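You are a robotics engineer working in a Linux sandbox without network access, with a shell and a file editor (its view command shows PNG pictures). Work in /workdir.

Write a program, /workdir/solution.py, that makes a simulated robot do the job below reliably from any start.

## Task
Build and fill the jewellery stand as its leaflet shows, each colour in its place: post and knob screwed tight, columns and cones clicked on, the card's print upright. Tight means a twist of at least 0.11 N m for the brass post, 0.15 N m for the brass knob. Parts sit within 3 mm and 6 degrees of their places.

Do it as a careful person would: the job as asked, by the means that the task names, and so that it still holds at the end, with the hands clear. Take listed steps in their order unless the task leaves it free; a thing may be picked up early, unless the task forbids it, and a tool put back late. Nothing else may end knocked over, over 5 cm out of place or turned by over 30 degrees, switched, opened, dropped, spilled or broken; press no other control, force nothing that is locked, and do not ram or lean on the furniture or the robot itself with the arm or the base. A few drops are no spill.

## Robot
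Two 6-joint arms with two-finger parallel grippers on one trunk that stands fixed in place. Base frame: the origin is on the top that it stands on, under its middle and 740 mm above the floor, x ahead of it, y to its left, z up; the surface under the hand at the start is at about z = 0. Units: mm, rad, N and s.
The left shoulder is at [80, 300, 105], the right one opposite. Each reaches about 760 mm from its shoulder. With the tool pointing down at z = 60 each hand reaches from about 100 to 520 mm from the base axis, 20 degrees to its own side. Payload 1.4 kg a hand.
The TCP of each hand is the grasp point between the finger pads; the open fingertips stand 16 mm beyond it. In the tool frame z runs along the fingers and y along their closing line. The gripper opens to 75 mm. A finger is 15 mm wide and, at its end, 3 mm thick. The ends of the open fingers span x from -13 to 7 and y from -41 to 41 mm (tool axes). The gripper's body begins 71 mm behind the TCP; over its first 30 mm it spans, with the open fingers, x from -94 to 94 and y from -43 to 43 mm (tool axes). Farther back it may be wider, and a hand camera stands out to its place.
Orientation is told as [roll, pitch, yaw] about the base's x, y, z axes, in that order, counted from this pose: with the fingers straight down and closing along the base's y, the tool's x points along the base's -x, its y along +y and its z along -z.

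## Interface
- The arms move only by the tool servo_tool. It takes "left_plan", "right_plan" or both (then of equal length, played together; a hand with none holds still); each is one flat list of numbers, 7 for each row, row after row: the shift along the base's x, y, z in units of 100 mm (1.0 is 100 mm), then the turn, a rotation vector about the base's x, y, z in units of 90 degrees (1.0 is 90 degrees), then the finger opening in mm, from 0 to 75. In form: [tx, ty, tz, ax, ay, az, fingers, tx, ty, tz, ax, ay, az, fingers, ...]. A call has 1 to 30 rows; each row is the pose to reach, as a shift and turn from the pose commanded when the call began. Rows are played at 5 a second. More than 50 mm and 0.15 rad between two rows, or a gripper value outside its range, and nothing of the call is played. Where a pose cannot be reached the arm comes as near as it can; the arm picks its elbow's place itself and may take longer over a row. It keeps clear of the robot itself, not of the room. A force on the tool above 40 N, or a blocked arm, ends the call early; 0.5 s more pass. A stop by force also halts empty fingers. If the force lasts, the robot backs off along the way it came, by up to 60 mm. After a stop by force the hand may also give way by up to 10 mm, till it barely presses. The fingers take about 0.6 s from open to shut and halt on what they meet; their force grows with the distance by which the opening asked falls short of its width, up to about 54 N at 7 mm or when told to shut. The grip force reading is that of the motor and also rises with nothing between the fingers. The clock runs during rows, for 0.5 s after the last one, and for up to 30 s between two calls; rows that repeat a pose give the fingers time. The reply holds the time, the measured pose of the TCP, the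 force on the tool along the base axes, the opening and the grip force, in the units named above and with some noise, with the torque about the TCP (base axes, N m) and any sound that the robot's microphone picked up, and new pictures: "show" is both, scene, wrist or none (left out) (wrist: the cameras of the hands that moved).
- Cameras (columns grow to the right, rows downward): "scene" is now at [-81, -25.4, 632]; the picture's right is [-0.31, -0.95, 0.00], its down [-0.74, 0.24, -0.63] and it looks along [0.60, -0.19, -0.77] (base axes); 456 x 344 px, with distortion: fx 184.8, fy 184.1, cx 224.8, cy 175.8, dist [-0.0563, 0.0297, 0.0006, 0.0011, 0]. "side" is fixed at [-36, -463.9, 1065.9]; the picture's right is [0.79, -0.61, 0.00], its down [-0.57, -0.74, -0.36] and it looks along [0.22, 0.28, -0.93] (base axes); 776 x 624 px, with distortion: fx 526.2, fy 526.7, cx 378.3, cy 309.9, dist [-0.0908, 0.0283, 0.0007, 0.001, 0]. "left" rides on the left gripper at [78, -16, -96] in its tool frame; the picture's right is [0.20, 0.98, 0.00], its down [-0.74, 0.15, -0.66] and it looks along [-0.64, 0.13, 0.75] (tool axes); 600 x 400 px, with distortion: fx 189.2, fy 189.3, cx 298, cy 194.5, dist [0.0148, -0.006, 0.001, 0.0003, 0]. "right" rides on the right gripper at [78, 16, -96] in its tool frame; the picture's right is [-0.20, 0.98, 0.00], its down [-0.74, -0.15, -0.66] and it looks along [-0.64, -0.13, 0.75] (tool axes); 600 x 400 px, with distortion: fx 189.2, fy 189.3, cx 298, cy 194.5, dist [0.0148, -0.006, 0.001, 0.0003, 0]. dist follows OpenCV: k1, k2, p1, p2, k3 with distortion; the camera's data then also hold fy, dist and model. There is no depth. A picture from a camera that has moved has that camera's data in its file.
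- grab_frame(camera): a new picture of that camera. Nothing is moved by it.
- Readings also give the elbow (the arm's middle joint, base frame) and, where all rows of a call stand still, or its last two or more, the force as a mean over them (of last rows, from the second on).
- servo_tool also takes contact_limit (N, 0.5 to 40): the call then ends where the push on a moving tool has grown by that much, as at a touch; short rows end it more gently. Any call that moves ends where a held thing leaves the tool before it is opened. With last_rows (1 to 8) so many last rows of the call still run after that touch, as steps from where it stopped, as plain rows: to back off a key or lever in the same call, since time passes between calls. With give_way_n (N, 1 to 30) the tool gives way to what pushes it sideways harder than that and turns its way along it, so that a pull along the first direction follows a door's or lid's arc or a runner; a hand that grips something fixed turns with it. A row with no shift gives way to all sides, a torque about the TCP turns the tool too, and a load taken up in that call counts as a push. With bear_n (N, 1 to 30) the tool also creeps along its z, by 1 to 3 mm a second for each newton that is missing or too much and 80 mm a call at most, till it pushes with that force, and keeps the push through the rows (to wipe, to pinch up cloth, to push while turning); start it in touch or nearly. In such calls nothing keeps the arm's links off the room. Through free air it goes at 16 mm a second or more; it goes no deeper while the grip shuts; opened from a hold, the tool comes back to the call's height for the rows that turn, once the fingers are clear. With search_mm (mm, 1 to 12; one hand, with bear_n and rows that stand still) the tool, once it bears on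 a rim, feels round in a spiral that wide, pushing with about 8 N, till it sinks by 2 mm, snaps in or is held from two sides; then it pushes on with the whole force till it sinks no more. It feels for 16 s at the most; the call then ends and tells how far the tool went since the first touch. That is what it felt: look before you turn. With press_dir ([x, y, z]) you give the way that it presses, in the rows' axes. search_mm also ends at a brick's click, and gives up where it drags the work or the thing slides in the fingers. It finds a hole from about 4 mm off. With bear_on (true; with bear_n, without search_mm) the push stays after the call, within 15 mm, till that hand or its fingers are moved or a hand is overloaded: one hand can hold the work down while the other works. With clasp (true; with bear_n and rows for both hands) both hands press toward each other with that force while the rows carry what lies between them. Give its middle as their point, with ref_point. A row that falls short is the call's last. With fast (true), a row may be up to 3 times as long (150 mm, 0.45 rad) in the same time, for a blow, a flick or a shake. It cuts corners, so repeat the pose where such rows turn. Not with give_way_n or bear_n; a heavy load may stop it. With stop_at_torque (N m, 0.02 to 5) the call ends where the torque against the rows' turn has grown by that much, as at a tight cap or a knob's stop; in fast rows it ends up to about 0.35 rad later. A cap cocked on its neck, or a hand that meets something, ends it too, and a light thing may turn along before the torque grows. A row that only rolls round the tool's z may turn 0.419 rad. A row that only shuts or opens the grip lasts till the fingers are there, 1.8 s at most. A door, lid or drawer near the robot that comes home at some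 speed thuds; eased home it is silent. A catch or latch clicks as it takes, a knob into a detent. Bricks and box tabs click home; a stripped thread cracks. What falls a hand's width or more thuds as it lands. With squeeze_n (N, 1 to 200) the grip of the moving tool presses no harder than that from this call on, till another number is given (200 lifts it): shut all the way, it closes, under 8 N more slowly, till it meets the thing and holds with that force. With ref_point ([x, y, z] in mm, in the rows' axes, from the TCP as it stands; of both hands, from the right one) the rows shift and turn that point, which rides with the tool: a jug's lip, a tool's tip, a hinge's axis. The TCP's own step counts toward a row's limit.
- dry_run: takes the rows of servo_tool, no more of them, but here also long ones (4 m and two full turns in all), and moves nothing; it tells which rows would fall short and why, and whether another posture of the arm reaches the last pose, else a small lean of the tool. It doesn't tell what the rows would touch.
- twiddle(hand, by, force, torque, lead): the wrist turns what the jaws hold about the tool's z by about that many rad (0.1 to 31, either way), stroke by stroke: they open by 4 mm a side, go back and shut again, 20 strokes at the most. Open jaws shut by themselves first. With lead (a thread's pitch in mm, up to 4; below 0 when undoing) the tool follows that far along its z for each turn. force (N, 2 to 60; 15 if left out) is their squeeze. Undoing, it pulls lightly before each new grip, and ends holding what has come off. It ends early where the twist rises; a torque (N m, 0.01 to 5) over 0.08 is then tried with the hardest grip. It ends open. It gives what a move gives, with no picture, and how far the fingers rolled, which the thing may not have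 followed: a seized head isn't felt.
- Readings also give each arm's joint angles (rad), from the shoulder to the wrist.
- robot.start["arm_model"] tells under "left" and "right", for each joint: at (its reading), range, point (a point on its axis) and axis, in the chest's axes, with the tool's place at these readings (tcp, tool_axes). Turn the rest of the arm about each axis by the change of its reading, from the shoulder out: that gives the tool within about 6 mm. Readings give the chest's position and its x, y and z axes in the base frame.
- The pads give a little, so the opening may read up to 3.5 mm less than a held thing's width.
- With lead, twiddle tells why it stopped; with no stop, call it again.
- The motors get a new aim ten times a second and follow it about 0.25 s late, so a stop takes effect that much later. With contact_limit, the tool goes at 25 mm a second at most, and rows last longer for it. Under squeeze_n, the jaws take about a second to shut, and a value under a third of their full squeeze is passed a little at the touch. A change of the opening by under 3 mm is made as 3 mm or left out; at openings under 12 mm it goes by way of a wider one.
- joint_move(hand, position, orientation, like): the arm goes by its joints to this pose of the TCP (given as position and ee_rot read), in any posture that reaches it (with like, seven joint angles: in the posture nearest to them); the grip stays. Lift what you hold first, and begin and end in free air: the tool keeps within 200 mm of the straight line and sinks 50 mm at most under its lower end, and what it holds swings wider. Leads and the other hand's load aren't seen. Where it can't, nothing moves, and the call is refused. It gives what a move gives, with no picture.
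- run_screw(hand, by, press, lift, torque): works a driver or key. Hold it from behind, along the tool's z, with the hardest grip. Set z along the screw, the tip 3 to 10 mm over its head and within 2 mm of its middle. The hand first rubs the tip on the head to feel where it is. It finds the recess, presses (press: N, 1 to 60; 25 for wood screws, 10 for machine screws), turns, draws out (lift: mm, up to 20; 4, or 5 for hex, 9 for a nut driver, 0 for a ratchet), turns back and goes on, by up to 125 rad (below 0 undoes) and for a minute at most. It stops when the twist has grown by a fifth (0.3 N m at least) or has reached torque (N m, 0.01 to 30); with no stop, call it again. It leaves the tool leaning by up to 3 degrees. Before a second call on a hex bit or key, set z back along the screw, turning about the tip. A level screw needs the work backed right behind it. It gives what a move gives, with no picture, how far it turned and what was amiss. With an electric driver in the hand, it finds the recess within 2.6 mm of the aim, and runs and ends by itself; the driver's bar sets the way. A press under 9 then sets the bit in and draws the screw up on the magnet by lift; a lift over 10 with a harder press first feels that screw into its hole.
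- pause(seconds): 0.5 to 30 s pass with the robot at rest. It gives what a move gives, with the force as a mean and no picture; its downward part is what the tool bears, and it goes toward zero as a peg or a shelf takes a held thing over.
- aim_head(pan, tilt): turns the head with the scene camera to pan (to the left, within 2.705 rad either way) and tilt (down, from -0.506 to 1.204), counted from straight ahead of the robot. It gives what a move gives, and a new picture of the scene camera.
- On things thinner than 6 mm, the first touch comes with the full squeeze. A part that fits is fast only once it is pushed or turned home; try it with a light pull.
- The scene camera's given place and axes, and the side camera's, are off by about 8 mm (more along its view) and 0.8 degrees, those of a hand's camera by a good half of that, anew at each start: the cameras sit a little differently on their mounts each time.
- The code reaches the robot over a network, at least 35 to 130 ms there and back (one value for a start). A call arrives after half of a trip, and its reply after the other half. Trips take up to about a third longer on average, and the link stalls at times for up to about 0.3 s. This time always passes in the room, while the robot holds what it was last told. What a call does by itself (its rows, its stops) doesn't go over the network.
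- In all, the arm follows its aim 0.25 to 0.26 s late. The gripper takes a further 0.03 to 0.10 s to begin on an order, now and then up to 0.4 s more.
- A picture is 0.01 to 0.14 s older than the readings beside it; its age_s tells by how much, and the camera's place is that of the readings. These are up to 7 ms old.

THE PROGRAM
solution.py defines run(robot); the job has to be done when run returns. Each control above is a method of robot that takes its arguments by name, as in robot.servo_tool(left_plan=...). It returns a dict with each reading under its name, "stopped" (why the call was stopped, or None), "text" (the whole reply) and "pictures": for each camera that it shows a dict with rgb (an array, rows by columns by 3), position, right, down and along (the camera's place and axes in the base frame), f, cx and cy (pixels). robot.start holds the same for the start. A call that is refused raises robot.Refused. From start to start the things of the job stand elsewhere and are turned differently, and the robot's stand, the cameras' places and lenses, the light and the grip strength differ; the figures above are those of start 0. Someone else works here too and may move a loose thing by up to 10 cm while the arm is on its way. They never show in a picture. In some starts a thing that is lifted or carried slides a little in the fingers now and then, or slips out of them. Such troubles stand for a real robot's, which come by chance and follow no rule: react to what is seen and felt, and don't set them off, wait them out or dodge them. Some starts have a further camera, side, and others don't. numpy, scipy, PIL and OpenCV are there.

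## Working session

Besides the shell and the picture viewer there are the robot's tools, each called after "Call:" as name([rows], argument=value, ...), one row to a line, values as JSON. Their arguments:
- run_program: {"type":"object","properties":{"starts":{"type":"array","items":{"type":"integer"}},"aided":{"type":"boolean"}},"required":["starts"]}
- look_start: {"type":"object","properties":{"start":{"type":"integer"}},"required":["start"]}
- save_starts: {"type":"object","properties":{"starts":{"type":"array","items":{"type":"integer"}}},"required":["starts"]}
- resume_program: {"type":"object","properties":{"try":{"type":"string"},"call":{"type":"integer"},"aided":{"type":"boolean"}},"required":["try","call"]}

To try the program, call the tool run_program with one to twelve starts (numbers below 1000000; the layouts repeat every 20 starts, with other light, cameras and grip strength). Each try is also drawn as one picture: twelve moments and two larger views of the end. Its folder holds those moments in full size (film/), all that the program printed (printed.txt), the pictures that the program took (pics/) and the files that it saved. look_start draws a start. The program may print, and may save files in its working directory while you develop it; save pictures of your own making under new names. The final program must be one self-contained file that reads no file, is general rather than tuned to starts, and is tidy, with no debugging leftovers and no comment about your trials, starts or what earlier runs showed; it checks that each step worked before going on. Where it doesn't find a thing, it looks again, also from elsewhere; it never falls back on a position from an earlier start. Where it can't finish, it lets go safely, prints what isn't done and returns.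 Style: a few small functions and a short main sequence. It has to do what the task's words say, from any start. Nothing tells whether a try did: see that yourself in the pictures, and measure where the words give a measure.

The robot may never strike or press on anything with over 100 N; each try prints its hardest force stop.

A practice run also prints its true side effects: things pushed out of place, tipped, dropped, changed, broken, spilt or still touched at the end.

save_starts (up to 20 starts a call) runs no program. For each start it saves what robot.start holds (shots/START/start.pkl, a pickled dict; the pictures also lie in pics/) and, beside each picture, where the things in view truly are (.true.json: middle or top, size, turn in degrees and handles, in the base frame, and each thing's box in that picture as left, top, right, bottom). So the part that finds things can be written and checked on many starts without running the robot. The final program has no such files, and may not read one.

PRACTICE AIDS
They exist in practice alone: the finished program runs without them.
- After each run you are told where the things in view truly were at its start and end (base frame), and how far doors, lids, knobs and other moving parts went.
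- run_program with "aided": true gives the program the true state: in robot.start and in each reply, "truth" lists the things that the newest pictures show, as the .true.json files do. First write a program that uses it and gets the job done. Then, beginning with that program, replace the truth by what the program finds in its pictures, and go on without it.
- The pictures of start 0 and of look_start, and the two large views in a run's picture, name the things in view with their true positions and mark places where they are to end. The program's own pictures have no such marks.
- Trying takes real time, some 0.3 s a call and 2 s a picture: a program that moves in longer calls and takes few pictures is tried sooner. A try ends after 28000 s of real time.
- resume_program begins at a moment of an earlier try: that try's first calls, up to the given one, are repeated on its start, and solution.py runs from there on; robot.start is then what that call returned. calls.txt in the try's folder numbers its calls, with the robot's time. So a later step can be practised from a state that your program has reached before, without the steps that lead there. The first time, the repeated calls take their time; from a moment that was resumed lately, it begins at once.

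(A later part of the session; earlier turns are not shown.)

```bash
cd /workdir && cat src/f_cell.py src/e_plan.py
```

```text
# ---------------------------------------------------------------- the workplace

TABLE = (vec(0, -800), vec(660, 360))
LOOKOUTS = [vec(x, y, 0) for y in (-630, -460, -280, -100, 60, 220) for x in (170, 340, 510)]
# Looks for calibration, as turn, lean and height of the camera.
ROUND_THE_BASE = [(0, 0.3, 300), (-0.9, 0.15, 250), (-1.4, 0.35, 230), (0, 0, 240), (1.4, 0.35, 230), (0.8, 0.15, 250)]
ROUND_THE_BANGLES = [(0, 0.3, 320), (-0.9, 0.3, 260), (0.9, 0.3, 260), (0, 0.15, 220)]


def surroundings():
    """The robot's own parts, and what lies beyond the table's sides."""
    things = [Thing("mast", Lathe([(45, 0), (45, 50), (25, 50), (25, 600)]), "black")]
    for foot in FEET.values():
        things += [Thing("plate", Block(72, 200, 0, 4), None, foot), Thing("shoulder", Lathe([(42, 0), (42, 130)]), "black", foot)]
    return things + [Thing("room", Block(900, 100, 0, 600), None, (400, y, 0)) for y in (495, -930)]


class Cell:
    """What is known of the table: the base with what is built on it, the loose parts and the fixtures."""

    def __init__(self, robot):
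        self.robot, self.left, self.right = robot, Arm(robot, "left"), Arm(robot, "right")
        self.built, self.loose, self.fixtures = bare_base(), kit(), surroundings()
        self.gauge, self.arm = Gauge([self.right, self.left]), self.left
        self.hover = 0.0    # the height from which the working hand has come down

    def things(self, without=None):
        stand = [piece.carried(self.gauge.base) for piece in self.built] if self.gauge.base else []
        return stand + [thing for part in self.loose if part is not without for thing in part.things()] + self.fixtures

    def part_at(self, piece):
        """The loose part that was last seen about the place of this piece of the stand, if any."""
        spot = apply(self.gauge.base, piece.pose[0])
        return next((part for part in self.loose if part.piece(piece.name) and part.pose
                     and np.linalg.norm(level(part.pose[0] - spot)) < 15), None)

    def take(self, part, piece):
        part.pieces.remove(piece)
        if not part.pieces:
            self.loose.remove(part)

    def give_back(self, arm, dropped=False):
        """Counts the part that an arm held as loose again: where it stands, or about where it has fallen."""
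        thing = arm.held.carried(arm.pose)
        dropped = dropped or bool(thing.tilt > 0.15)
        part = Part(thing.at(ORIGIN), pose=(level(thing.middle) if dropped else thing.pose[0], about(2, yaw_of(thing.pose[1]))))
        part.origin, part.dropped, part.found, arm.held = arm.origin, dropped, not dropped, None
        self.loose.insert(0, part)
        return part

    # ------------------------------------------------------------ moving

    def arm_for(self, spot):
        return self.left if spot[1] > 0 and np.linalg.norm(spot - self.right.foot) > 450 else self.right

    def use(self, arm):
        """Makes this arm the working one. The other, whose stops have reset both aims, goes out of its way."""
        if arm is not self.arm:
            self.park()
            arm.note(self.arm.reply)
            arm.forget_aim()
        self.arm = arm

    def park(self):
        yaw = 0.2 if self.arm is self.left else -1.0
        self.reach([(self.arm.foot + about(2, yaw) @ vec(260, 0, 215), hand_axes(yaw, 0.5))])

    def way_to(self, stance, rise, force):
        """The corners of a way to rise above a tool pose, and what speaks against it; 100 rules it out.

        There has to be room to go down from there and to press with this force, if possible with some to spare.
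        """
        arm = self.arm
        near = [thing.top for part in self.loose for thing in part.things()
                if min(np.linalg.norm(thing.pose[0] - pose[0]) for pose in (stance, arm.pose)) < 280]
        for ceiling in (max(near, default=0) + 12, 185):
            corners, lack = route(arm, over(stance, rise), self.things(), ceiling)
            for spare in (6, 0) if lack < 100 else ():
                inward = stance[0] - spare * unit(level(stance[0] - arm.foot)), stance[1]
                beyond = list(arm.joints_for(stacked([over(inward, rise), inward])))
                beyond += [arm.straining(beyond[-1], arm.held.pose[0], force)] if force else []
                if arm.can_go(corners, beyond):
                    return corners, max(lack, 0) + 3 * (6 - spare)
        return None, 100

    def reach(self, stances, rise=0.0, force=0.0, **options):
        """Travels to rise above the first of these tool poses that is open to the robot, and returns that pose."""
        ways, self.hover = [], 0.0
        for stance in itertools.islice(stances, 300):
            ways.append((stance, *self.way_to(stance, rise, force)))
            if ways[-1][2] < 8 or sum(way[2] < 100 for way in ways) > 25:
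                break
        stance, corners, cost = min(ways, key=lambda way: way[2] // 4, default=(None, None, 100))
        if cost >= 100:
            raise Trouble("the arm finds no way")
        say("  reach", [w[0] is stance for w in ways].index(True), "lack %.0f" % cost, stance[0], "yaw %.2f lean %.2f" % heading(stance[1]), "top %.0f" % forward(np.array(corners))[0][:, 2].max()) #D
        self.arm.follow(corners, **options)
        self.arm.stance, self.hover = stance, stance[0][2] + rise
        return stance

    def withdraw(self, **options):
        """Lifts the hand back to the height from which it came down, straight if it can."""
        arm, top = self.arm, over(self.arm.pose, max(self.hover - self.arm.pose[0][2], 0))
        straight = leeway(arm.joints_for(top)) > 0
        arm.follow(arm.line(top) if straight else [raised(arm, arm.pose, self.hover)], pace=10, **options)

    def look(self, arm, spot, turn=0.0, lean=0.15, height=280.0):
        self.use(arm)
        self.reach(viewpoints(arm, spot, self.things(), turn, lean, height), show="wrist")
        return arm.view()

    # ------------------------------------------------------------ the base

    def guess_base(self):
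        """Finds the base roughly with the head's camera, and returns that view."""
        for pan in (-0.3, -0.7, 0.1):
            view = View(self.robot.aim_head(pan=pan, tilt=0.95)["pictures"]["scene"])
            poses = scan(view, self.built[0], *TABLE, np.radians(np.arange(-138, -41, 6))) + [self.gauge.base]
            fits = [locate(view, self.built, pose, spread(45, 45, 1e-3, 1e-5, 1e-5, 0.1)) for pose in poses if pose]
            best = max(fits, key=lambda fit: fit.matched.sum(), default=None)
            if best and best.share > 0.4:
                say("  guess", best.pose[0], best.matched.sum(), best.open.sum()) #D
                self.gauge.guess_base(best.pose)
                return view
        raise Trouble("the base is not in sight")

    def find_leaflet(self, view):
        leaflet = Thing("leaflet", LEAFLET, "light", (0, 0, 137), about(2, -np.pi / 2) @ about(0, np.pi / 3))
        poses = scan(view, leaflet, vec(450, -500), vec(800, 100), np.radians([-9, -6, -3, 0, 3, 6, 9]), 2)
        fits = [Fit(view, [leaflet.at(ORIGIN)], pose, spread(10, 10, 3, 0.01, 0.02, 0.05)) for pose in poses]
        self.fixtures += [leaflet.at(fit.pose) for fit in fits if fit.share > 0.6][:1]

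    def sight_base(self, view, others=()):
        """The base's pose as the view shows it, judged by the pieces that have no play."""
        firm = [piece for piece in self.built if piece.shape not in (DISH, KNOB, BANGLE, RING, CARD)]
        cover = [piece.carried(self.gauge.base) for piece in self.built if piece not in firm]
        return self.gauge.measure(view, firm, cover + list(others))

    def check_base(self):
        """Makes sure of the base's place, and finds it anew if it has been moved."""
        for turn in (0, 0.7, -0.7):
            if self.sight_base(self.look(self.right, self.gauge.base[0], turn, 0.3, 320)):
                return
            self.park()
            self.guess_base()
        raise Trouble("the base is not in sight")

    # ------------------------------------------------------------ the loose parts

    def survey(self):
        """Calibrates the right arm on the base and the left one on the bangles, and finds the loose parts."""
        for arm in (self.right, self.left):
            arm.follow([raised(arm, arm.pose, 200)])
        self.find_leaflet(self.guess_base())
        unseen = Thing("unseen parts", Block(640, 1160, 0, 90), None, (360, -200, 0))
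        self.fixtures.append(unseen)
        try:
            views = [self.look(self.right, self.gauge.base[0], *angle) for angle in ROUND_THE_BASE]
            views += [self.look(self.right, vec(x, y, 0), height=320)
                      for x, y in ((170, -430), (300, -630), (480, -480), (320, 20))]
        finally:
            self.fixtures.remove(unseen)
        self.right.fit_mount(views)
        if sum(bool(self.sight_base(view)) for view in views[:len(ROUND_THE_BASE)]) < 4:
            raise Trouble("the right arm could not be calibrated")
        self.search(views)
        bangles = [part for part in self.loose if part.found and part.pieces[0].shape is BANGLE]
        views = [self.look(self.left, vec(320, 50, 0), *angle) for angle in ROUND_THE_BANGLES]
        views += [self.look(self.left, vec(x, y, 0), height=300) for x, y in ((180, 120), (450, 180))]
        self.left.fit_mount(views)
        for view, part in itertools.product(views, bangles):
            self.gauge.measure(view, part.pieces, self.things(part), part.pose)
        self.search(views)

    def standing(self, view, part):
        """Fits of a part that stands on the table, at the places where the view seems to show it."""
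        first = part.pieces[0]
        yaws = np.radians(np.arange(0, 360, 10)) if isinstance(first.shape, Block) else np.zeros(1)
        for (position, R), turn in itertools.product(scan(view, first, *TABLE, yaws[:18]), yaws[::18]):
            yield Fit(view, part.pieces, (position, about(2, turn) @ R), spread(4, 4, 1, 0.004, 0.004, 0.08), self.things(part))

    def tumbled(self, view, part):
        """Fits of a part where it was before, and where it may stand, lie or lean on the table or on the base."""
        piece, others, base = part.pieces[0], self.things(part), self.gauge.base[0][:2]
        slab, steady = self.built[0].carried(self.gauge.base), [0] + TILTS.get(piece.shape, [])
        for pose in filter(None, (part.origin, part.pose)):
            fit = locate(view, [piece], pose, piece.at(pose).doubt(4, 1.5, 0.03 * piece.at(pose).fallen + 0.004, 0.08), others)
            fit.weight = 1 if min(abs(piece.at(pose).tilt - tilt) for tilt in steady) < 0.15 else 0.85
            yield fit
        for tilt, floor in itertools.product(steady + ASLANT.get(piece.shape, []), (0, TOP)):
            corners = (base - [110, 165], base + [110, 165]) if floor else TABLE
            yaws = np.linspace(0, 2 * np.pi, max(12, int(piece.shape.height / 3)) if 0 < tilt < 3 else 1, endpoint=False)
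            for pose in scan(view, piece.resting(tilt, floor), *corners, yaws, 3):
                for slack in (0.03, 0.01) if tilt in steady else (0.2, 0.08):
                    fit = Fit(view, [piece], pose, piece.at(pose).doubt(4, 1.5, slack * bool(tilt) + 0.004, 0.15), others)
                    pose = lifted(fit.pose, floor - piece.at(fit.pose).bottom)
                fit.weight = 1 if tilt in steady else 0.85
                if not floor or slab.distance(level(piece.at(pose).middle) + UP * TOP) < 3:
                    yield fit

    def credible(self, view, part, fit):
        """Whether a fit shows enough of a part, at a place where there is room for it and it was not sought in vain."""
        thing, others = part.pieces[0].at(fit.pose), self.things(part)
        if fit.share < 0.55 or sum(np.linalg.norm(fit.pose[0] - phantom) < 20 for phantom in part.phantoms) > 1:
            return False
        if (np.clip(thing.middle[:2], *TABLE) != thing.middle[:2]).any():
            return False
        room = min(other.distance(level(thing.middle) + UP * (thing.bottom + 4)) for other in others if other.tint)
        return room > (1 if part.dropped else min(thing.shape.radius, 35) - 8) and share_in_view(view, thing, others) > 0.4

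    def evidence(self, views, part, fit):
        """What speaks for a fit. A part that was dropped has to fit all the views."""
        if not part.dropped:
            return fit.evidence
        doubt = part.pieces[0].at(fit.pose).doubt(2, 1, 0.03, 0.06)
        return fit.weight * sum(Fit(view, part.pieces, fit.pose, doubt, self.things(part)).evidence for view in views)

    def search(self, views, parts=None):
        """Looks in these views for these parts, or for all whose place is unknown."""
        for view in views:
            view.pose = view.arm.camera_at(view)
            keep("search", view, things=self.things()) #D
        for part in parts or [part for part in self.loose if not part.found]:
            sightings = self.tumbled if part.dropped else self.standing
            fits = [fit for view in views for fit in sightings(view, part) if self.credible(view, part, fit)]
            scores = [self.evidence(views, part, fit) for fit in fits]
            for view in views:
                view.maps.clear()
            part.found = max(scores, default=0) > 0.5 * np.sqrt(part.pieces[0].shape.radius * part.pieces[0].shape.height)
            if part.found:
                part.pose = fits[np.argmax(scores)].pose
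                say("  found", part.pieces[0].name, part.pose[0], [(round(e), round(f.share, 2), round(np.degrees(part.pieces[0].at(f.pose).tilt)), round(np.linalg.norm(f.pose[0] - part.pose[0]))) for e, f in sorted(zip(scores, fits), key=lambda f: -f[0])[:6]]) #D

    def sight(self, view, part, doubt, upward):
        """Corrects a part's pose, known within so many mm sideways and upward, from a view; tells whether it was there."""
        thing = part.things()[0]
        tilt, turn = (0.04, 0.08) if thing.fallen else (0.004, doubt / 200)
        fit = locate(view, part.pieces, part.pose, thing.doubt(doubt, upward, tilt, turn), self.things(part))
        if doubt < 10 or fit.share < 0.4: say("  sight", part.pieces[0].name, fit.matched, fit.open, fit.change * SC) #D
        if doubt < 10 or fit.share < 0.4: keep("sight", view, pieces=part.pieces, pose=part.pose, doubt=doubt, others=self.things(part)) #D
        if fit.share < 0.4:
            part.lose()
        else:
            part.pose = fit.pose
        return part.found

    def review(self, view):
        """Brings the loose parts up to date from a view."""
        for part in self.loose:
            if part.found and np.linalg.norm(part.pose[0] - view.pose[0]) < 430:
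                if share_in_view(view, part.things()[0], self.things(part)) > 0.6:
                    self.sight(view, part, 10, 1.5)
        if not all(part.found for part in self.loose):
            self.search([view])

    def confirm(self, part, name):
        """Looks at a part where it was seen, from two sides if it was dropped; tells whether it is there."""
        spot = part.piece(name).carried(part.pose).middle
        arm, foot = self.arm_for(spot), part.piece(name).carried(part.pose).pose[0]
        if part.dropped:
            height = 160 + part.pieces[0].shape.height
            self.search([self.look(arm, spot, turn, height=height) for turn in (0.7, -0.7)], [part])
            part.phantoms += [part.pose[0]] * (not part.found)
        else:
            self.review(self.look(arm, foot, 0.8 * (len(part.phantoms) % 2)))
        return part.found and np.linalg.norm(part.piece(name).carried(part.pose).middle - spot) < 25

    def find(self, name):
        """A loose part with a piece of this name, just seen by the arm that is to take it."""
        parts = [part for part in self.loose if part.piece(name)]
        parts = [part for part in parts if part.dropped] or parts
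        last = next((part.pose for part in parts if part.pose), self.arm.pose)[0]
        spots = [level(part.origin[0]) for part in parts if part.dropped and part.origin] + [level(last)]
        spots += sorted(LOOKOUTS, key=lambda spot: np.linalg.norm(spot - last))
        for turn, lookout in itertools.product((0, 0.8), spots):
            if not any(part.found for part in parts):
                self.review(self.look(self.arm_for(lookout), lookout, turn))
            for _ in range(3):
                part = next((part for part in parts if part.found), None)
                if part and self.confirm(part, name):
                    return part
        for part in parts:
            part.phantoms.clear()
            part.dropped = len(part.pieces) == 1
        raise Trouble(f"the {name} is not to be found")


# ---------------------------------------------------------------- ways through the air

def clearance(poses, balls, things, floor=0.0):
    """For each pose, the least gap between the balls that it carries and the things or the table; 40 at most."""
    centres = poses[0][:, None] + balls[:, :3] @ poses[1].transpose(0, 2, 1)
    radii = np.broadcast_to(balls[:, 3], centres.shape[:2])
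    gaps = np.minimum(centres[..., 2] - radii - floor, 40)
    for thing in things:
        size = np.hypot(thing.shape.radius, thing.shape.height / 2) + 40 + radii
        near = ((centres - thing.middle) ** 2).sum(-1) < size ** 2
        if near.any():
            gaps[near] = np.minimum(gaps[near], thing.distance(centres[near]) - radii[near])
    return gaps.min(1)


def raised(arm, pose, height):
    """Readings for the pose lifted to a height; it leans out and draws in as much as that takes."""
    out, radius = unit(level(pose[0] - arm.foot)), np.linalg.norm(level(pose[0] - arm.foot))
    options = sorted(itertools.product(np.arange(0, 1.2, 0.07), np.linspace(0, 1, 6)), key=sum)
    poses = [(arm.foot + out * max(radius + pull * (260 - radius), 190) + UP * max(pose[0][2], height),
              rot(-tilt * np.cross(UP, out)) @ pose[1]) for tilt, pull in options]
    q = arm.joints_for(stacked(poses))
    return q[np.argmax(np.minimum(leeway(q), 0.06))]


def route(arm, goal, things, ceiling):
    """The corners of a low way to the goal that passes over the ceiling, and how much room it lacks among the things."""
    balls = np.vstack([arm.balls(), arm.held.balls]) if arm.held else arm.balls()
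    best = None, np.inf
    for height in ceiling + balls[:, 2].max() + np.arange(0, 250, 40):
        corners = [raised(arm, pose, height) for pose in (arm.pose, goal) if pose[0][2] < height]
        corners = [arm.q] + corners + [arm.joints_for(goal)]
        if np.isnan(corners).any():
            continue
        poses = arm.pose_at(np.array([arm.q] + spaced(corners, 8)))
        gaps = clearance(poses, balls, things)
        gone = np.r_[0, np.cumsum(np.linalg.norm(np.diff(poses[0], axis=0), axis=1))]
        wanted = np.minimum(np.minimum(gaps[0] + 0.15 * gone, gaps[-1] + 0.15 * (gone[-1] - gone)), 25)
        lack = (wanted - gaps).max() + 1000 * (gaps.min() < 0.3 * min(gaps[0], gaps[-1]) - 2)
        if lack < best[1] - 2:
            best = corners[1:], lack
        if lack < 2:
            break
    return best


def viewpoints(arm, target, things, turn, lean, height):
    """Free tool poses with the target in view of the camera, those most like the one described first.

    Those that look at it across the arm's own shoulder come late.
    """
    changes = np.array(list(itertools.product(np.arange(-4, 5) * 0.3, np.arange(-4, 5) * 0.13, np.arange(-3, 4) * 25)))
    yaws, leans, heights = (changes + [turn + np.arctan2(*(target - arm.foot)[1::-1]), lean, height]).T
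    back = (heights - target[2]) * np.tan(np.minimum(leans, 0.9) + 0.33)
    R, eyes = hand_axes(yaws, leans), np.c_[target[0] - back * np.cos(yaws), target[1] - back * np.sin(yaws), heights]
    passing = target + (eyes - target) * np.minimum(150 / heights, 1)[:, None]
    costs = ((changes / [0.6, 0.2, 50]) ** 2).sum(1) + np.maximum(75 - np.linalg.norm(level(passing - arm.foot), axis=1), 0) / 2
    costs[leeway(arm.joints_for((eyes - R @ arm.mount[0], R))) < 0.06] = 100
    balls = np.vstack([arm.balls(), arm.held.balls]) if arm.held else arm.balls()
    poses = ranked(list(zip(eyes - R @ arm.mount[0], R)), costs)
    return (pose for pose in poses if clearance(stacked([pose]), balls, things)[0] > 25)


def stance_costs(arm, poses, rise, opening, things):
    """What speaks against each of these tool poses when it is come to from rise above; 100 rules it out."""
    poses = stacked(poses)
    low, high = (arm.joints_for(over(poses, height)) for height in (0, rise))
    room = np.minimum(leeway(low), leeway(high))
    gaps = np.min([clearance(over(poses, height), arm.balls(opening), things, -100)
                   for height in np.linspace(0, rise, 4)], 0)
    failures = sum((np.linalg.norm(poses[0] - position, axis=1) < 30) & (np.linalg.norm(poses[1] - R, axis=(1, 2)) < 0.35)
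                   for position, R in arm.shunned)
    return (0.5 * np.nan_to_num(low[:, 5]) ** 2 + 0.03 * np.maximum(18 - gaps, 0) ** 2 + 100 * (gaps < 1)
            + 30 * np.maximum(0.14 - room, 0) + 100 * (room < 0.04) + 4 * failures)


def ranked(poses, costs):
    return [poses[i] for i in np.argsort(costs) if costs[i] < 100]
```

```bash
cd /workdir && cat src/c_vision.py src/a_geom.py; cat an2.py
```

```text
# ---------------------------------------------------------------- pictures

# tint: (hue, half width of its hues, least saturation)
HUES = {"brass": (38, 20, 0.3), "wood": (38, 20, 0.5), "red": (0, 14, 0.5), "yellow": (45, 16, 0.5), "green": (130, 30, 0.3),
        "blue": (220, 24, 0.35), "purple": (282, 28, 0.3), "pink": (342, 18, 0.33),
        "teal": (172, 30, 0.15)}
# Where shadows mislead, ratios tell more: the weights of the logarithms of red, green and blue, and the least that counts.
RATIOS = {"brass": (vec(0.9, 0.9, -1.8), 0.36), "teal": (vec(-4, 4, 0), -1.5), "mint": (vec(-9, 9, 0), -3)}

# One finger and the gripper's body as convex pieces, in the tool frame; y counts from the pad.
FINGER = [[(6, 0, 16), (6, 2.5, 16), (-8, 0, 14), (-8, 2.5, 14), (8, 0, -15), (8, 6.5, -15), (-30, 0, -15)],
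          [(8, 0, -15), (8, 6.5, -15), (-30, 0, -15), (8, 0, -62), (8, 22, -52), (8, 23, -66),
           (-72, 0, -62), (-72, 23, -62)]]
# The mix of red, green and blue that rises most cleanly outward across the edge of a tint.
CHANNELS = {"brass": vec(-0.5, -0.2, 1), "wood": vec(0, 0, 1)}
EDGE_NOISE = 0.7    # pixels by which single edge points scatter
HALO = 0.2          # pixels by which blur makes a whole thing look larger or smaller
BODY = list(itertools.product((7, -80), (-62, 62), (-60, -85)))


def ramp(x, low, high):
    return np.clip((x - low) / (high - low), 0, 1)


def sample(image, pixels):
    flat = np.ascontiguousarray(pixels.reshape(-1, 2), np.float32)
    padded = np.resize(flat, (-(-len(flat) // 1024) + 1, 1024, 2)) if len(flat) else np.zeros((1, 1, 2), "f")
    values = cv2.remap(image, padded, None, cv2.INTER_LINEAR, borderMode=cv2.BORDER_REPLICATE)
    return values.reshape((-1,) + image.shape[2:])[:len(flat)].reshape(pixels.shape[:-1] + image.shape[2:])


class View:
    """A picture, the pose of its camera, and which of its pixels the hand itself hides."""

    def __init__(self, picture, pose=None):
        given = np.array([picture["right"], picture["down"], picture["along"]]).T
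        self.picture, self.pose = picture, pose or (np.array(picture["position"]), rot(rotvec(given)))
        self.rgb = picture["rgb"].astype(np.float32)
        self.free = np.zeros(self.rgb.shape[:2], np.float32)
        self.free[3:-3, 3:-3] = 1
        self.maps = {}

    def pixels(self, local):
        """Pixels of points given in the camera's frame."""
        p = self.picture
        k1, k2, p1, p2 = p["dist"][:4]
        depth = np.maximum(local[..., 2], 1e-3)
        x, y = local[..., 0] / depth, local[..., 1] / depth
        r2 = np.minimum(x * x + y * y, 4.5)
        k = 1 + k1 * r2 + k2 * r2 * r2
        u = p["f"] * (x * k + 2 * p1 * x * y + p2 * (r2 + 2 * x * x)) + p["cx"]
        v = p["fy"] * (y * k + p1 * (r2 + 2 * y * y) + 2 * p2 * x * y) + p["cy"]
        return np.where(local[..., 2:] > 10, np.clip(np.stack([u, v], -1), -3000, 3000), -3000)

    def project(self, points, pose=None):
        position, axes = pose or self.pose
        return self.pixels((points - position) @ axes)

    def trace(self, points, normals):
        """Pixels of outline points, and the outline's outward directions there."""
        pixels = self.project(points)
        along = self.project(points + 0.1 * unit(np.cross(normals, points - self.pose[0]))) - pixels
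        across = unit(along[:, ::-1] * [1, -1])
        outward = self.project(points + 0.1 * normals) - pixels
        return pixels, across * np.sign((across * outward).sum(1))[:, None]

    def hide_hand(self, mount, opening, margin):
        pieces = [np.array(BODY, float)]
        pieces += [(np.array(piece) + [0, opening / 2, 0]) * [1, s, 1] for piece in FINGER for s in (1, -1)]
        hidden = np.zeros(self.free.shape, np.uint8)
        for piece in pieces:
            cv2.fillConvexPoly(hidden, cv2.convexHull(np.round(self.project(piece, mount)).astype(np.int32)), 1)
        disc = cv2.getStructuringElement(cv2.MORPH_ELLIPSE, (2 * margin + 1,) * 2)
        self.free[cv2.dilate(hidden, disc) > 0] = 0

    def balanced(self):
        """The smoothed picture with the colour cast of the grey surfaces taken out."""
        rgb = cv2.GaussianBlur(self.rgb, (0, 0), 0.6)
        high, low = rgb.max(2), rgb.min(2)
        grey = (high - low < 0.3 * high) & (high > 90) & (high < 235)
        cast = np.median(rgb[grey], 0) if grey.sum() > 500 else np.ones(3, np.float32)
        return rgb * (cast.mean() / cast)

    def likeness(self, tint):
        """A map that steps up by about 1 where a thing of this tint begins."""
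        if tint not in self.maps:
            hue, saturation, value = cv2.split(cv2.cvtColor(self.balanced, cv2.COLOR_RGB2HSV))
            if tint in HUES:
                middle, width, least = HUES[tint]
                off = np.abs((hue - middle + 180) % 360 - 180)
                like = ramp(-off, -width - 8, -width) * ramp(saturation, 0.6 * least, 1.2 * least) * ramp(value, 12, 28)
            elif tint == "mint":
                like = ramp(-saturation * (hue > 90), -0.5, -0.4)
            elif tint == "light":
                like = 4.0 * np.log(value + 15) - 3 * ramp(saturation, 0.3, 0.5)
            elif tint == "black":
                like = -2.0 * np.log(np.minimum(value, 125) + 8)
            else:
                like = -3.0 * np.log(value + 15)
            if tint in RATIOS:
                weights, least = RATIOS[tint]
                like = np.clip(np.log(self.balanced + 10) @ weights - max(least, 0), min(least, 0), 2 * like)
            self.maps[tint] = like.astype(np.float32)
        return self.maps[tint]

    def contrast(self, tint, pixels, outward, gap):
        """How well the picture shows an edge of this tint within gap pixels: from 0 to 1, 0 where hidden."""
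        if (tint, gap) not in self.maps:
            self.maps[tint, gap] = cv2.GaussianBlur(self.likeness(tint), (0, 0), 0.4 * gap)
        like = self.maps[tint, gap]
        inner, outer = pixels - gap * outward, pixels + gap * outward
        step = np.clip(sample(like, inner) - sample(like, outer), -0.3, 1)
        return step * sample(self.free, inner) * sample(self.free, outer)

    def edges(self, tint, pixels, outward, reach):
        """The nearest edges of this tint across an outline: their pixels, and weights from 0 to 1."""
        offsets = np.arange(-reach - 2, reach + 2.1, 0.5)
        line = pixels[:, None] + offsets[:, None] * outward[:, None]
        sideways = 0.8 * outward[:, None, ::-1] * [1, -1]
        rgb, like = (sum(sample(image, line + k * sideways) for k in (-1, 0, 1)) / 3
                     for image in (self.rgb, self.likeness(tint)))
        change = 0.6 * (rgb[:, 6:-2] - rgb[:, 2:-6]) + 0.4 * (rgb[:, 7:-1] - rgb[:, 1:-7])
        strength = change @ CHANNELS[tint] if tint in CHANNELS else np.linalg.norm(change, axis=2)
        step = np.minimum(np.maximum(like[:, :-8], like[:, 2:-6]) - like[:, 8:], 1)
        peak = np.zeros(strength.shape, bool)
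        peak[:, 1:-1] = (strength[:, 1:-1] >= strength[:, :-2]) & (strength[:, 1:-1] > strength[:, 2:])
        offsets = offsets[4:-4]
        quality = peak * ramp(step, 0.15, 0.6) * ramp(strength, 3, 12)
        score = quality * np.sqrt(np.abs(strength)) * np.exp(-0.8 * (offsets / reach) ** 2)
        rows, best = np.arange(len(pixels)), np.clip(score.argmax(1), 1, len(offsets) - 2)
        before, top, after = (strength[rows, best + k] for k in (-1, 0, 1))
        shift = offsets[best] + 0.25 * np.clip((after - before) / np.maximum(2 * top - before - after, 1e-6), -1, 1)
        found = pixels + shift[:, None] * outward
        return found, quality[rows, best] * (sample(self.free, found) > 0.9)


def open_outline(view, thing, others=(), step=1.5):
    """The part of a thing's outline that is in the picture, neither hidden nor set off against its own tint."""
    eye = view.pose[0]
    points, normals = thing.outline(eye, step)
    nearest, alike = np.full(len(points), np.inf), np.zeros(len(points), bool)
    for other in others:
        if other is not thing and other.tint and other.may_hide(eye, thing):
            depth = other.depth(eye, points)
            alike[depth < nearest] = other.tint == thing.tint
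            nearest = np.minimum(nearest, depth)
    keep = (sample(view.free, view.project(points)) > 0.9) & (nearest > 0.98) & ~alike
    return points[keep], normals[keep]


def spread(*sigmas):
    return np.diag(np.square(sigmas))


def seek(view, pieces, pose, doubt, gaps=(6, 4, 2.5, 1.5), trials=1200):
    """Random search, within the covariance doubt, for the change of pose that shows the pieces best."""
    root, best, rng = np.linalg.cholesky(doubt), np.zeros(6), np.random.default_rng(0)
    for stage, gap in enumerate(gaps):
        now = nudged(pose, best)
        changes = rng.normal(size=(trials, 6)) @ root.T * 0.45 ** stage
        changes[0], score = 0, 0
        turns = about(2, changes[:, 5]) @ about(1, changes[:, 4]) @ about(0, changes[:, 3])
        for piece in pieces:
            points, normals = piece.carried(now).outline(view.pose[0], max(2, piece.shape.radius / 12))
            moved = (points - now[0]) @ turns.transpose(0, 2, 1) + now[0] + changes[:, None, :3]
            step = view.contrast(piece.tint, view.project(moved), view.trace(points, normals)[1], gap)
            score = score + step.sum(1) / np.sqrt(len(points) + 1)
        best = difference(nudged(now, changes[np.argmax(score)]), pose)
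    return best


class Fit:
    """Lays the outlines of pieces, given in the frame pose, onto the edges of a picture.

    doubt is the covariance of pose. The result has the new pose, its change and its doubt, and for
    each piece how many of its points were open to view and how many of them match.
    """

    def __init__(self, view, pieces, pose, doubt, others=(), reaches=(5, 3, 2), start=None):
        state = np.r_[np.zeros(6) if start is None else start, np.zeros(len(pieces))]
        prior = block_diag(np.linalg.inv(doubt), np.eye(len(pieces)) / HALO ** 2)
        for reach in reaches:
            self.pose = nudged(pose, state[:6])
            things, rows = [piece.carried(self.pose) for piece in pieces], []
            for thing in things:
                points, normals = open_outline(view, thing, things + list(others), thing.shape.step)
                pixels, outward = view.trace(points, normals)
                rows.append((points, outward) + view.edges(thing.tint, pixels, outward, reach))
            points, outward, found, weights = (np.concatenate(column) for column in zip(*rows))
            local = apply(inverse(self.pose), points)
            push = np.stack([((view.project(points + 0.01 * e) - view.project(points)) * outward).sum(1)
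                             for e in EYE], 1) / 0.01
            counts = [len(row[0]) for row in rows]
            J = np.c_[push, np.cross(points - self.pose[0], push), np.repeat(np.eye(len(pieces)), counts, 0)]
            for _ in range(4):
                miss = ((view.project(apply(self.pose, local)) - found) * outward).sum(1) + J[:, 6:] @ state[6:]
                w = weights / (1 + (4 * miss / reach) ** 2) / EDGE_NOISE ** 2
                posterior = np.linalg.inv(J.T @ (J * w[:, None]) + prior)
                state = state - posterior @ (J.T @ (w * miss) + prior @ state)
                self.change, self.doubt, self.pose = state[:6], posterior[:6, :6], nudged(pose, state[:6])
        self.halo = state[6:] #D
        matches = np.split((np.abs(miss) < 0.9) & (weights > 0.3), np.cumsum(counts)[:-1])
        self.open, self.matched = np.array(counts), np.array([m.sum() for m in matches])
        self.share = self.matched.sum() / max(self.open.sum(), 1)
        pixels_a_point = pieces[0].shape.step * view.picture["f"] / np.linalg.norm(self.pose[0] - view.pose[0])
        self.evidence = (self.matched.sum() - 0.5 * self.open.sum()) * pixels_a_point


def locate(view, pieces, pose, doubt, others=()):
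    """The best of fits that begin at the pose, where a search around it ends, and nearer and farther than those."""
    fit = Fit(view, pieces, pose, doubt, others)
    ray = np.r_[unit(pose[0] - view.pose[0]), 0, 0, 0]
    ray /= np.sqrt(ray @ np.linalg.solve(doubt, ray))
    for shift in (None, 1.2, -1.2):
        if fit.share < 0.9:
            start = seek(view, pieces, pose, doubt) if shift is None else fit.change + shift * ray
            other = Fit(view, pieces, pose, doubt, others, start=start, reaches=(5, 3, 2) if shift is None else (2, 2, 2))
            fit = other if other.matched.sum() > 1.04 * fit.matched.sum() + 2 else fit
    return fit


def share_in_view(view, thing, others):
    return len(open_outline(view, thing, others)[0]) / max(len(thing.outline(view.pose[0])[0]), 1)


def scan(view, thing, low, high, yaws=(0,), count=4):
    """The likeliest poses of a thing that stands between two corners on the table."""
    fine = float(np.clip(thing.shape.radius / 9, 2.5, 8))
    offsets = np.array([(x, y, 0) for x in np.arange(-7.5, 8) * fine for y in np.arange(-7.5, 8) * fine])
    found, like, eye = [], view.likeness(thing.tint), view.pose[0]
    for x, y in itertools.product(*(np.arange(a + 8 * fine, b + 8 * fine, 16 * fine) for a, b in zip(low, high))):
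        middle = vec(x, y, thing.pose[0][2])
        pixels = view.project(level(middle) + offsets * 1.3 + UP * thing.middle[2])
        free = sample(view.free, pixels) > 0.9
        if free.mean() < 0.2 or np.linalg.norm(middle - eye) > 2.5 * eye[2] + 100:
            continue
        if thing.tint != "light" and np.ptp(sample(like, pixels[free])) < 0.3:
            continue
        for yaw in yaws:
            pose = (middle - about(2, yaw) @ level(thing.middle), about(2, yaw) @ thing.pose[1])
            points, normals = thing.at(pose).outline(eye, max(3, thing.shape.radius / 7))
            steps = view.contrast(thing.tint, view.project(points + offsets[:, None]), view.trace(points, normals)[1], 1.6)
            scores = steps.mean(1)
            found.append((scores.max(), (pose[0] + offsets[scores.argmax()], pose[1])))
    best = []
    for score, pose in sorted(found, key=lambda f: -f[0]):
        if score > 0.12 and all(np.linalg.norm(pose[0] - other[0]) > thing.shape.radius / 2 for other in best):
            best.append(pose)
    return best[:count]
"""Builds and fills the jewellery stand.

The arms' readings are a few degrees off, so each arm first calibrates itself
against the marble base. Every part is then found, gripped and set down by
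fitting its known outline to the pictures of the hand camera.
Lengths are in mm, angles in rad. A pose is (position, rotation matrix).
"""
import contextlib
import functools
import itertools

import cv2
import numpy as np
from scipy.linalg import block_diag
from scipy.spatial.transform import Rotation

UP = np.array([0.0, 0.0, 1.0])
EYE = np.eye(3)
ORIGIN = (np.zeros(3), EYE)


class Trouble(Exception):
    """A step did not work."""


# ---------------------------------------------------------------- geometry

def vec(*values):
    return np.array(values, float)


def unit(v):
    return v / (np.linalg.norm(v, axis=-1, keepdims=True) + 1e-12)


def rot(rotvec):
    return cv2.Rodrigues(np.asarray(rotvec, float))[0]


def rotvec(R):
    return Rotation.from_matrix(R).as_rotvec()


def about(axis, angle):
    """Rotation matrices about coordinate axis 0, 1 or 2, for an angle or an array of them."""
    c, s = np.cos(angle), np.sin(angle)
    i, j = (axis + 1) % 3, (axis + 2) % 3
    R = np.zeros(np.shape(angle) + (3, 3))
    R[..., axis, axis] = 1
    R[..., i, i], R[..., j, j], R[..., j, i], R[..., i, j] = c, c, s, -s
    return R


def wrap(angle):
    return (angle + np.pi) % (2 * np.pi) - np.pi


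def compose(a, b):
    return a[0] + a[1] @ b[0], a[1] @ b[1]


def inverse(a):
    return -a[1].T @ a[0], a[1].T


def apply(pose, points):
    return np.asarray(points, float) @ pose[1].T + pose[0]


def nudged(pose, change):
    """The pose shifted by change[:3] and turned about its own origin by change[3:]."""
    return pose[0] + change[:3], rot(change[3:]) @ pose[1]


def difference(a, b):
    return np.r_[a[0] - b[0], rotvec(a[1] @ b[1].T)]


def slopes(function, size, step=1e-5):
    """Jacobian of a function at the zero vector of this size."""
    at_zero = function(np.zeros(size))
    return np.array([(function(e * step) - at_zero) / step for e in np.eye(size)]).T


def lifted(pose, height):
    return pose[0] + UP * height, pose[1]


def over(pose, rise):
    """From where the hand comes down to this pose, or these: straight, or from the front if it leans far back."""
    x = pose[1][..., 0]
    return pose[0] + rise * (UP - 0.5 * level(x) * (x[..., 2:] > 0.6)), pose[1]


def level(v):
    return v * [1, 1, 0]


def stacked(poses):
    return tuple(np.array(column) for column in zip(*poses))


def yaw_of(R):
    return np.arctan2(R[1, 0], R[0, 0])


def hand_axes(yaw, lean):
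    """Tool axes with the camera behind the fingers as seen along yaw, the fingertips leaning forward."""
    return about(2, yaw) @ about(1, np.pi - np.asarray(lean))


def heading(R):
    """Yaw and lean of tool axes."""
    return np.arctan2(-R[0, 1], R[1, 1]), np.arctan2(-R[2, 0], -R[2, 2])
import pickle #D
np.set_printoptions(precision=1, suppress=True, linewidth=200, legacy='1.25') #D
def say(*a): print(*a, file=open('dbg.txt', 'a')) #D
SC = vec(1, 1, 1, 1e3, 1e3, 1e3) #D
def brief(r, s='right'): return 't%.0f F%s M%s w%.1f f%.0f %s' % (r['time'], r[s+'_force'], r[s+'_moment'], r[s+'_grip_width'], r[s+'_grip_force'], ' '.join(l for l in r['text'].split('\n') if not l.startswith(('left_', 'right_', 'chest', 'head', 'time')) and 'allow a turn' not in l)[:200]) #D
def flat(x): return ('T', x.name, [k for k, v in globals().items() if v is x.shape][:1], x.tint, x.pose) if isinstance(x, Thing) else [flat(y) for y in x] if isinstance(x, list) else x #D
def keep(tag, view, **k): pickle.dump((tag, view.arm.reply['time'], {**view.picture, 'rgb': cv2.imencode('.png', view.picture['rgb'])[1]}, view.pose, cv2.imencode('.png', np.uint8(view.free))[1], {n: flat(x) for n, x in k.items()}), open('views.pkl', 'ab')) #D
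import re,sys,glob,numpy as np
np.set_printoptions(precision=1,suppress=True,linewidth=200)
rows=[]
num=lambda s:[float(x) for x in re.findall(r'-?\d+\.?\d*',s)]
for f in sorted(glob.glob(f'runs/{sys.argv[1]}_start*/dbg.txt')):
    L=open(f).read().split('\n')
    for i,l in enumerate(L):
        if l.startswith('put '): name=l.split()[1]
        if l.startswith('  second'):
            a=num(l); sec=np.array(a[:3]); felt,yaw=a[3:5]
            c=next(num(x)[:3] for x in L[i:] if x.startswith('  centred'))
            p=next((num(x) for x in L[i:] if x.startswith('  placed')),None)
            if not p: continue
            p=np.array(p[2:4]); R=np.array([[np.cos(yaw),np.sin(yaw)],[-np.sin(yaw),np.cos(yaw)]])
            by=-np.pi/2; Rb=np.array([[np.cos(by),np.sin(by)],[-np.sin(by),np.cos(by)]])
            cm=R@Rb@np.array(c[:2])
            rows.append((name,felt,*sec[:2],*(R@p),*cm))
A=np.array([r[1:] for r in rows])
for n in 'red blue yellow white green purple'.split():
    B=np.array([r[1:] for r in rows if r[0]==n]); 
    print(n,len(B),'mean',B.mean(0),'sd',B.std(0))
X=np.c_[np.ones(len(A)),A[:,0],A[:,5]]
c=np.linalg.lstsq(X,A[:,3],rcond=None)[0]; print('fwd',c,(A[:,3]-X@c).std())
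X=np.c_[np.ones(len(A)),A[:,1],A[:,5]]
c=np.linalg.lstsq(X,A[:,3],rcond=None)[0]; print('fwd vs second',c,(A[:,3]-X@c).std())
X=np.c_[np.ones(len(A)),A[:,0],A[:,1],A[:,5]]
c=np.linalg.lstsq(X,A[:,3],rcond=None)[0]; print('fwd vs both',c,(A[:,3]-X@c).std())
X=np.c_[np.ones(len(A)),A[:,2],A[:,6]]
c=np.linalg.lstsq(X,A[:,4],rcond=None)[0]; print('lat',c,(A[:,4]-X@c).std(), A[:,4].std())
```

```bash
cd /workdir && cat src/b_shapes.py; ls runs | tail -40; free -m; nproc
```

```text
# ---------------------------------------------------------------- the kit

class Lathe:
    """A round part: its profile and that of its bore, each as (radius, height) from the foot up."""

    def __init__(self, profile, bore=()):
        self.profile, self.bore, self.step = np.array(profile, float), np.reshape(bore, (-1, 2)), 1.5
        self.radius, self.height = self.profile.max(0)
        self.walls = np.array([(*a, *b) for a, b in zip(self.profile, self.profile[1:]) if b[1] > a[1]])

    def depth(self, eye, points, grow=0.0):
        """After how many lengths the rays from the eye to the points meet the part (in its own frame); inf if never."""
        (x, y, z), (dx, dy, dz), (r0, z0, r1, z1) = eye, (points - eye + 1e-9).T[..., None], self.walls.T
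        slope = (r1 - r0) / (z1 - z0)
        r, dr = r0 + grow + slope * (z - z0), slope * dz
        a, b, c = dx * dx + dy * dy - dr * dr, x * dx + y * dy - r * dr, x * x + y * y - r * r
        first, last = np.sort([(z0 - z) / dz, (z1 - z) / dz], 0)
        square = b * b - a * c
        side = np.where(square > 0, (-b - np.sqrt(np.abs(square))) / a, np.inf)
        t = np.where((a * first + 2 * b) * first + c <= 0, first, side)
        t = np.where((t >= first) & (t <= last) & (t > 0), t, np.inf).min(1)
        across = (self.bore[:, 1] - z) / dz
        through = (np.hypot(x + across * dx, y + across * dy) <= self.bore[:, 0] - grow).all(1) & bool(self.bore.size)
        return np.where(through, np.inf, t)

    def distance(self, points):
        rho, z = np.hypot(points[..., :1], points[..., 1:2]), points[..., 2:]
        radii, levels = self.profile.T
        aside = np.maximum(rho - np.maximum(radii[1:], radii[:-1]), 0)
        return np.hypot(aside, np.maximum(np.maximum(levels[:-1] - z, z - levels[1:]), 0)).min(-1)

    def balls(self):
        """Small balls (x, y, z, radius) that stand for its surface."""
        a = np.linspace(0, 2 * np.pi, 4 * (2 + int(self.radius / 15)), endpoint=False)
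        rims = np.vstack([np.linspace(wall[:2], wall[2:], 2 + int((wall[3] - wall[1]) / 14)) for wall in self.walls])
        return np.vstack([np.c_[r * np.cos(a), r * np.sin(a), z + 0 * a, 0 * a] for r, z in rims])

    def outline(self, eye, step=1.5):
        """Points of the outline seen from the eye, and their outward normals; but for a bored part's glossy underside."""
        facing, away = np.arctan2(eye[1], eye[0]), np.hypot(eye[0], eye[1])
        points, tangents = [], []
        for r, z in np.vstack([self.profile, self.bore]):
            a = facing + np.linspace(0, 2 * np.pi, max(10 if r > 5 or not self.bore.size else 40, int(2 * np.pi * r / step)), endpoint=False)
            points.append(np.c_[r * np.cos(a), r * np.sin(a), z + 0 * a])
            tangents.append(np.c_[-np.sin(a), np.cos(a), 0 * a])
        for (r0, z0), (r1, z1) in zip(self.profile, self.profile[1:]):
            slope = (r1 - r0) / max(z1 - z0, 1e-6)
            reach, n = r0 + slope * (eye[2] - z0), int((z1 - z0) / step)
            if n and abs(reach) < away:
                z = z0 + (z1 - z0) * (np.arange(n) + 0.5) / n
                r = r0 + slope * (z - z0)
                for a in facing + np.arccos(reach / away) * vec(1, -1):
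                    points.append(np.c_[r * np.cos(a), r * np.sin(a), z])
                    tangents.append(np.tile([slope * np.cos(a), slope * np.sin(a), 1], (n, 1)))
        points = np.vstack(points)
        normals = unit(np.cross(points - eye, np.vstack(tangents)))
        ahead, behind = (self.depth(eye, points + s * normals) < np.inf for s in (0.25, -0.25))
        normals[ahead] *= -1
        mirroring = bool(self.bore.size) & (np.hypot(*points.T[:2]) > max(self.radius - 3.5, 20)) & (normals[:, 2] < -0.3)
        mirroring &= (normals * points)[:, :2].sum(1) > 0
        keep = (ahead != behind) & ~mirroring
        return points[keep], normals[keep]


class Block:
    """A box standing on its foot, with chamfers along its top and bottom."""

    def __init__(self, length, width, low, high, chamfer=0.0):
        self.half, self.low, self.height, self.chamfer = vec(length, width) / 2, low, high, chamfer
        self.radius, self.step = np.linalg.norm(self.half), max(1.5, length / 100)

    def distance(self, points):
        inside = np.clip(points, np.r_[-self.half, self.low], np.r_[self.half, self.height])
        return np.linalg.norm(points - inside, axis=-1)

    def balls(self):
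        xs = np.linspace(-self.half[0], self.half[0], 7)
        return np.array(list(itertools.product(xs, [0], np.linspace(self.low, self.height, 4), [self.half[1]])))

    def depth(self, eye, points, grow=0.0):
        ray = points - eye + 1e-9
        a = (np.r_[-self.half - grow, self.low] - eye) / ray
        b = (np.r_[self.half + grow, self.height + grow] - eye) / ray
        enter, leave = np.minimum(a, b).max(1), np.maximum(a, b).min(1)
        return np.where((enter < leave) & (leave > 0), enter, np.inf)

    def outline(self, eye, step=1.5):
        c, points, normals = self.chamfer, [], []
        for axis, sign in itertools.product((0, 1), (1, -1)):
            out, along, half = sign * EYE[axis], EYE[1 - axis], self.half[axis]
            corners = np.array([(half - c, self.low), (half, self.low + c),
                                (half, self.height - c), (half - c, self.height)])
            d, z = corners[np.argmax((corners[:, 0] - eye @ out) / (eye[2] - corners[:, 1]))]
            end = self.half[1 - axis] - 2 * c - 1
            line = d * out + z * UP + np.arange(-end, end, step)[:, None] * along
            normal = unit(np.cross(line - eye, along))
            points.append(line)
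            normals.append(normal * np.sign(normal @ out)[:, None])
        for corner in itertools.product((1, -1), (1, -1)):
            z = np.arange(self.low + c + 1, self.height - c - 1, step)
            line = np.c_[np.tile(self.half * corner, (len(z), 1)), z]
            normal = unit(np.cross(line - eye, UP))
            normal *= np.sign(normal[:, :2] @ (self.half * corner))[:, None]
            free = self.depth(eye, line + 0.25 * normal) == np.inf
            points.append(line[free])
            normals.append(normal[free])
        return np.vstack(points), np.vstack(normals)


class Jaws:
    """The edges of the fingers that a hand camera sees, in the tool frame."""
    radius, height, step = 60, 0, 1.5
    # from, to, the stretch between them that is used, outward; y counts from the pad
    EDGES = [((7.81, 1.02, 16), (7.98, 6.48, -14.87), (0.15, 0.8, 10), (0, 1, 0)),
             ((7.98, 6.48, -14.87), (8.14, 21.88, -52.25), (0.15, 0.9, 20), (0, 1, 0)),
             ((-5.19, -1.15, 10.54), (-40.49, 1.05, -28.96), (0.2, 1, 20), (0, -1, 0)),
             ((4.8, 0.8, 16), (4.8, 1, 16), (0, 1, 3), (1, 0, 1))]

    def __init__(self, opening):
        self.opening = opening

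    def outline(self, eye, step=None):
        points, normals = [], []
        for (a, b, stretch, outward), mirror in itertools.product(self.EDGES, (vec(1, 1, 1), vec(1, -1, 1))):
            a, b = (mirror * (vec(0, self.opening / 2, 0) + end) for end in (a, b))
            points.append(a + np.linspace(*stretch)[:, None] * (b - a))
            normal = unit(np.cross(points[-1] - eye, b - a))
            normals.append(normal * np.sign(normal @ (mirror * outward))[:, None])
        return np.vstack(points), np.vstack(normals)


TOP = 18.0
SLAB = Block(299.6, 169.6, 2, TOP, 2)
SLOT = Block(67.5, 13.7, 0, 11.4)
BIG_PEG = Lathe([(5.7, 0), (5.7, 17.8), (4, 19.5)])
SMALL_PEG = Lathe([(3.75, 0), (3.75, 7.9)])
STUD = Lathe([(2.95, 0), (2.95, 10.1), (2.6, 10.4)])
POST = Lathe([(10.7, 0), (10.7, 22), (7.35, 22), (7.35, 85.3), (10.55, 85.3), (10.55, 90.3), (2.65, 90.3), (2.65, 104.2)])
DISH = Lathe([(34.1, 0), (34.4, 4), (36.4, 14.2), (35.6, 15.2)], [(4.1, 0), (4.1, 2.3)])
KNOB = Lathe([(7.6, 0), (7.6, 16.8), (11.3, 16.8), (12.35, 19), (12.35, 29.6), (11.5, 30.5)])
COLUMN = Lathe([(24.7, 0), (24.7, 69), (19, 81.5)])
CONE = Lathe([(13.7, 0), (13.7, 10.5), (6.7, 10.5), (6.7, 29), (2.7, 44)])
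BANGLE = Lathe([(32.9, 0), (34.2, 3), (35, 8), (34.2, 13), (32.9, 16)], [(29.6, 0), (28.4, 3), (28, 8), (28.4, 13), (29.6, 16)])
RING = Lathe([(10.8, 0), (11.55, 2.5), (11.55, 7.5), (10.8, 10)], [(9.8, 0), (8.1, 2.5), (8.1, 7.5), (9.8, 10)])
CARD = Block(60, 3, 0, 45)
BOARD = Block(92, 112, 0, 7.5)
LEAFLET = Block(418, 297, 0, 3)
# The tilts at which the parts can rest after a fall, and those from which a search for a leaning part sets out.
TILTS = {POST: [1.57], DISH: [1.4, np.pi], KNOB: [1.4, np.pi], COLUMN: [1.57, np.pi], BANGLE: [1.57], CONE: [1.89], RING: [1.57]}
ASLANT = {POST: [1.3, 1.85], DISH: [0.4, 2.7], KNOB: [0.8, 2.1], COLUMN: [1.1, 2], BANGLE: [0.4], CONE: [1.2, 2.4], RING: [0.7]}

# Places on the base, in its own frame: x to the right, y to the back.
POST_PLACE = vec(0, 40, TOP)
COLUMN_PLACES = [vec(-100, 35, TOP), vec(100, 35, TOP)]
CONE_PLACES = [vec(-110, -50, TOP), vec(-55, -50, TOP), vec(0, -50, TOP)]
CARD_PLACE = vec(95, -55, TOP)


class Thing:
    """A shape of some tint at a pose."""

    def __init__(self, name, shape, tint, position=(0, 0, 0), axes=EYE):
        self.name, self.shape, self.tint = name, shape, tint
        self.pose = (np.array(position, float), axes)

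    def at(self, pose):
        return Thing(self.name, self.shape, self.tint, *pose)

    def carried(self, frame):
        """This thing, given in a frame, as it stands where that frame is given."""
        return self.at(compose(frame, self.pose))

    def outline(self, eye, step=1.5):
        points, normals = self.shape.outline(apply(inverse(self.pose), eye), step)
        return apply(self.pose, points), normals @ self.pose[1].T

    def depth(self, eye, points):
        back = inverse(self.pose)
        return self.shape.depth(apply(back, eye), apply(back, points), 1.2)

    def may_hide(self, eye, other):
        """A quick test whether the two can overlap as seen from the eye."""
        rays = [t.middle - eye for t in (self, other)]
        sizes = [np.hypot(t.shape.radius, t.shape.height / 2) + 3 for t in (self, other)]
        wide = sum(np.arcsin(min(1, size / np.linalg.norm(ray))) for size, ray in zip(sizes, rays))
        return np.arccos(min(1, unit(rays[0]) @ unit(rays[1]))) < wide

    def distance(self, points):
        return self.shape.distance(apply(inverse(self.pose), points))

    @property
    def balls(self):
        balls = self.shape.balls()
        return np.c_[apply(self.pose, balls[:, :3]), balls[:, 3]]

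    @property
    def top(self):
        return self.balls[:, 2].max()

    @property
    def bottom(self):
        return self.balls[:, 2].min()

    @property
    def middle(self):
        return apply(self.pose, UP * self.shape.height / 2)

    @property
    def tilt(self):
        return np.arccos(np.clip(self.pose[1][2, 2], -1, 1))

    @property
    def fallen(self):
        return self.tilt > 0.25

    def doubt(self, sideways, upward, tilt, turn):
        """The covariance of its pose, if its middle may be shifted and it may be turned about that by so much."""
        lever = np.eye(6)
        lever[:3, 3:] = np.cross(EYE, self.pose[0] - self.middle).T
        return lever @ spread(sideways, sideways, upward, tilt, tilt, turn) @ lever.T

    def resting(self, tilt, floor):
        """This thing at a tilt on a floor of this height."""
        tilted = self.at((np.zeros(3), about(1, tilt)))
        return self.at(lifted(tilted.pose, floor - tilted.bottom))


class Part:
    """A loose thing, or several that stand together, and where it was last seen."""

    def __init__(self, *pieces, pose=None):
        self.pieces, self.pose, self.found = list(pieces), pose, pose is not None
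        self.dropped, self.phantoms = False, []
        self.origin = None    # the pose from which it was last taken

    def piece(self, name):
        return next((piece for piece in self.pieces if piece.name == name), None)

    def things(self):
        return [piece.carried(self.pose) for piece in self.pieces] if self.pose else []

    def lose(self):
        self.found, self.dropped = False, self.dropped or bool(self.origin)
        self.phantoms.append(self.pose[0])


def bare_base():
    """The pieces of the empty base, in its own frame."""
    pegs = [(BIG_PEG, p) for p in COLUMN_PLACES] + [(SMALL_PEG, p) for p in CONE_PLACES] + [(STUD, POST_PLACE)]
    return [Thing("slab", SLAB, "light"), Thing("slot", SLOT, "brass", CARD_PLACE)] + [
        Thing("peg", shape, "brass", place) for shape, place in pegs]


def kit():
    """The loose parts, the more telling ones first."""
    holder = Part(Thing("holder", BOARD, "wood"), Thing("post", POST, "brass", (0, 31, 8)),
                  Thing("card", CARD, "light", (0, -35, 8)))
    things = [Thing("column", COLUMN, "black")] * 2 + [Thing("dish", DISH, "mint")] + [Thing("cone", CONE, "black")] * 3
    things += [Thing(tint + " bangle", BANGLE, tint) for tint in ("red", "blue", "yellow", "green", "purple")]
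    things += [Thing("white bangle", BANGLE, "light"), Thing("knob", KNOB, "brass"), Thing("gold ring", RING, "brass"),
               Thing("pink ring", RING, "pink"), Thing("teal ring", RING, "teal")]
    return [holder] + [Part(thing) for thing in things]
020_start28
020_start30
020_start31
020_start33
020_start34
020_start35
020_start36
021_start30
022_start30
023_start30
023_start44
023_start50
023_start54
023_start55
023_start70
024_start13
024_start20
024_start21
024_start22
024_start23
024_start26
024_start27
024_start29
024_start30
024_start32
025_start37
025_start38
025_start39
026_start102
026_start104
026_start105
026_start108
026_start110
026_start111
026_start114
026_start115
026_start116
026_start117
026_start118
026_start119
               total        used        free      shared  buff/cache   available
Mem:            3987         518        3268          13         487        3468
Swap:              0           0           0
2
```

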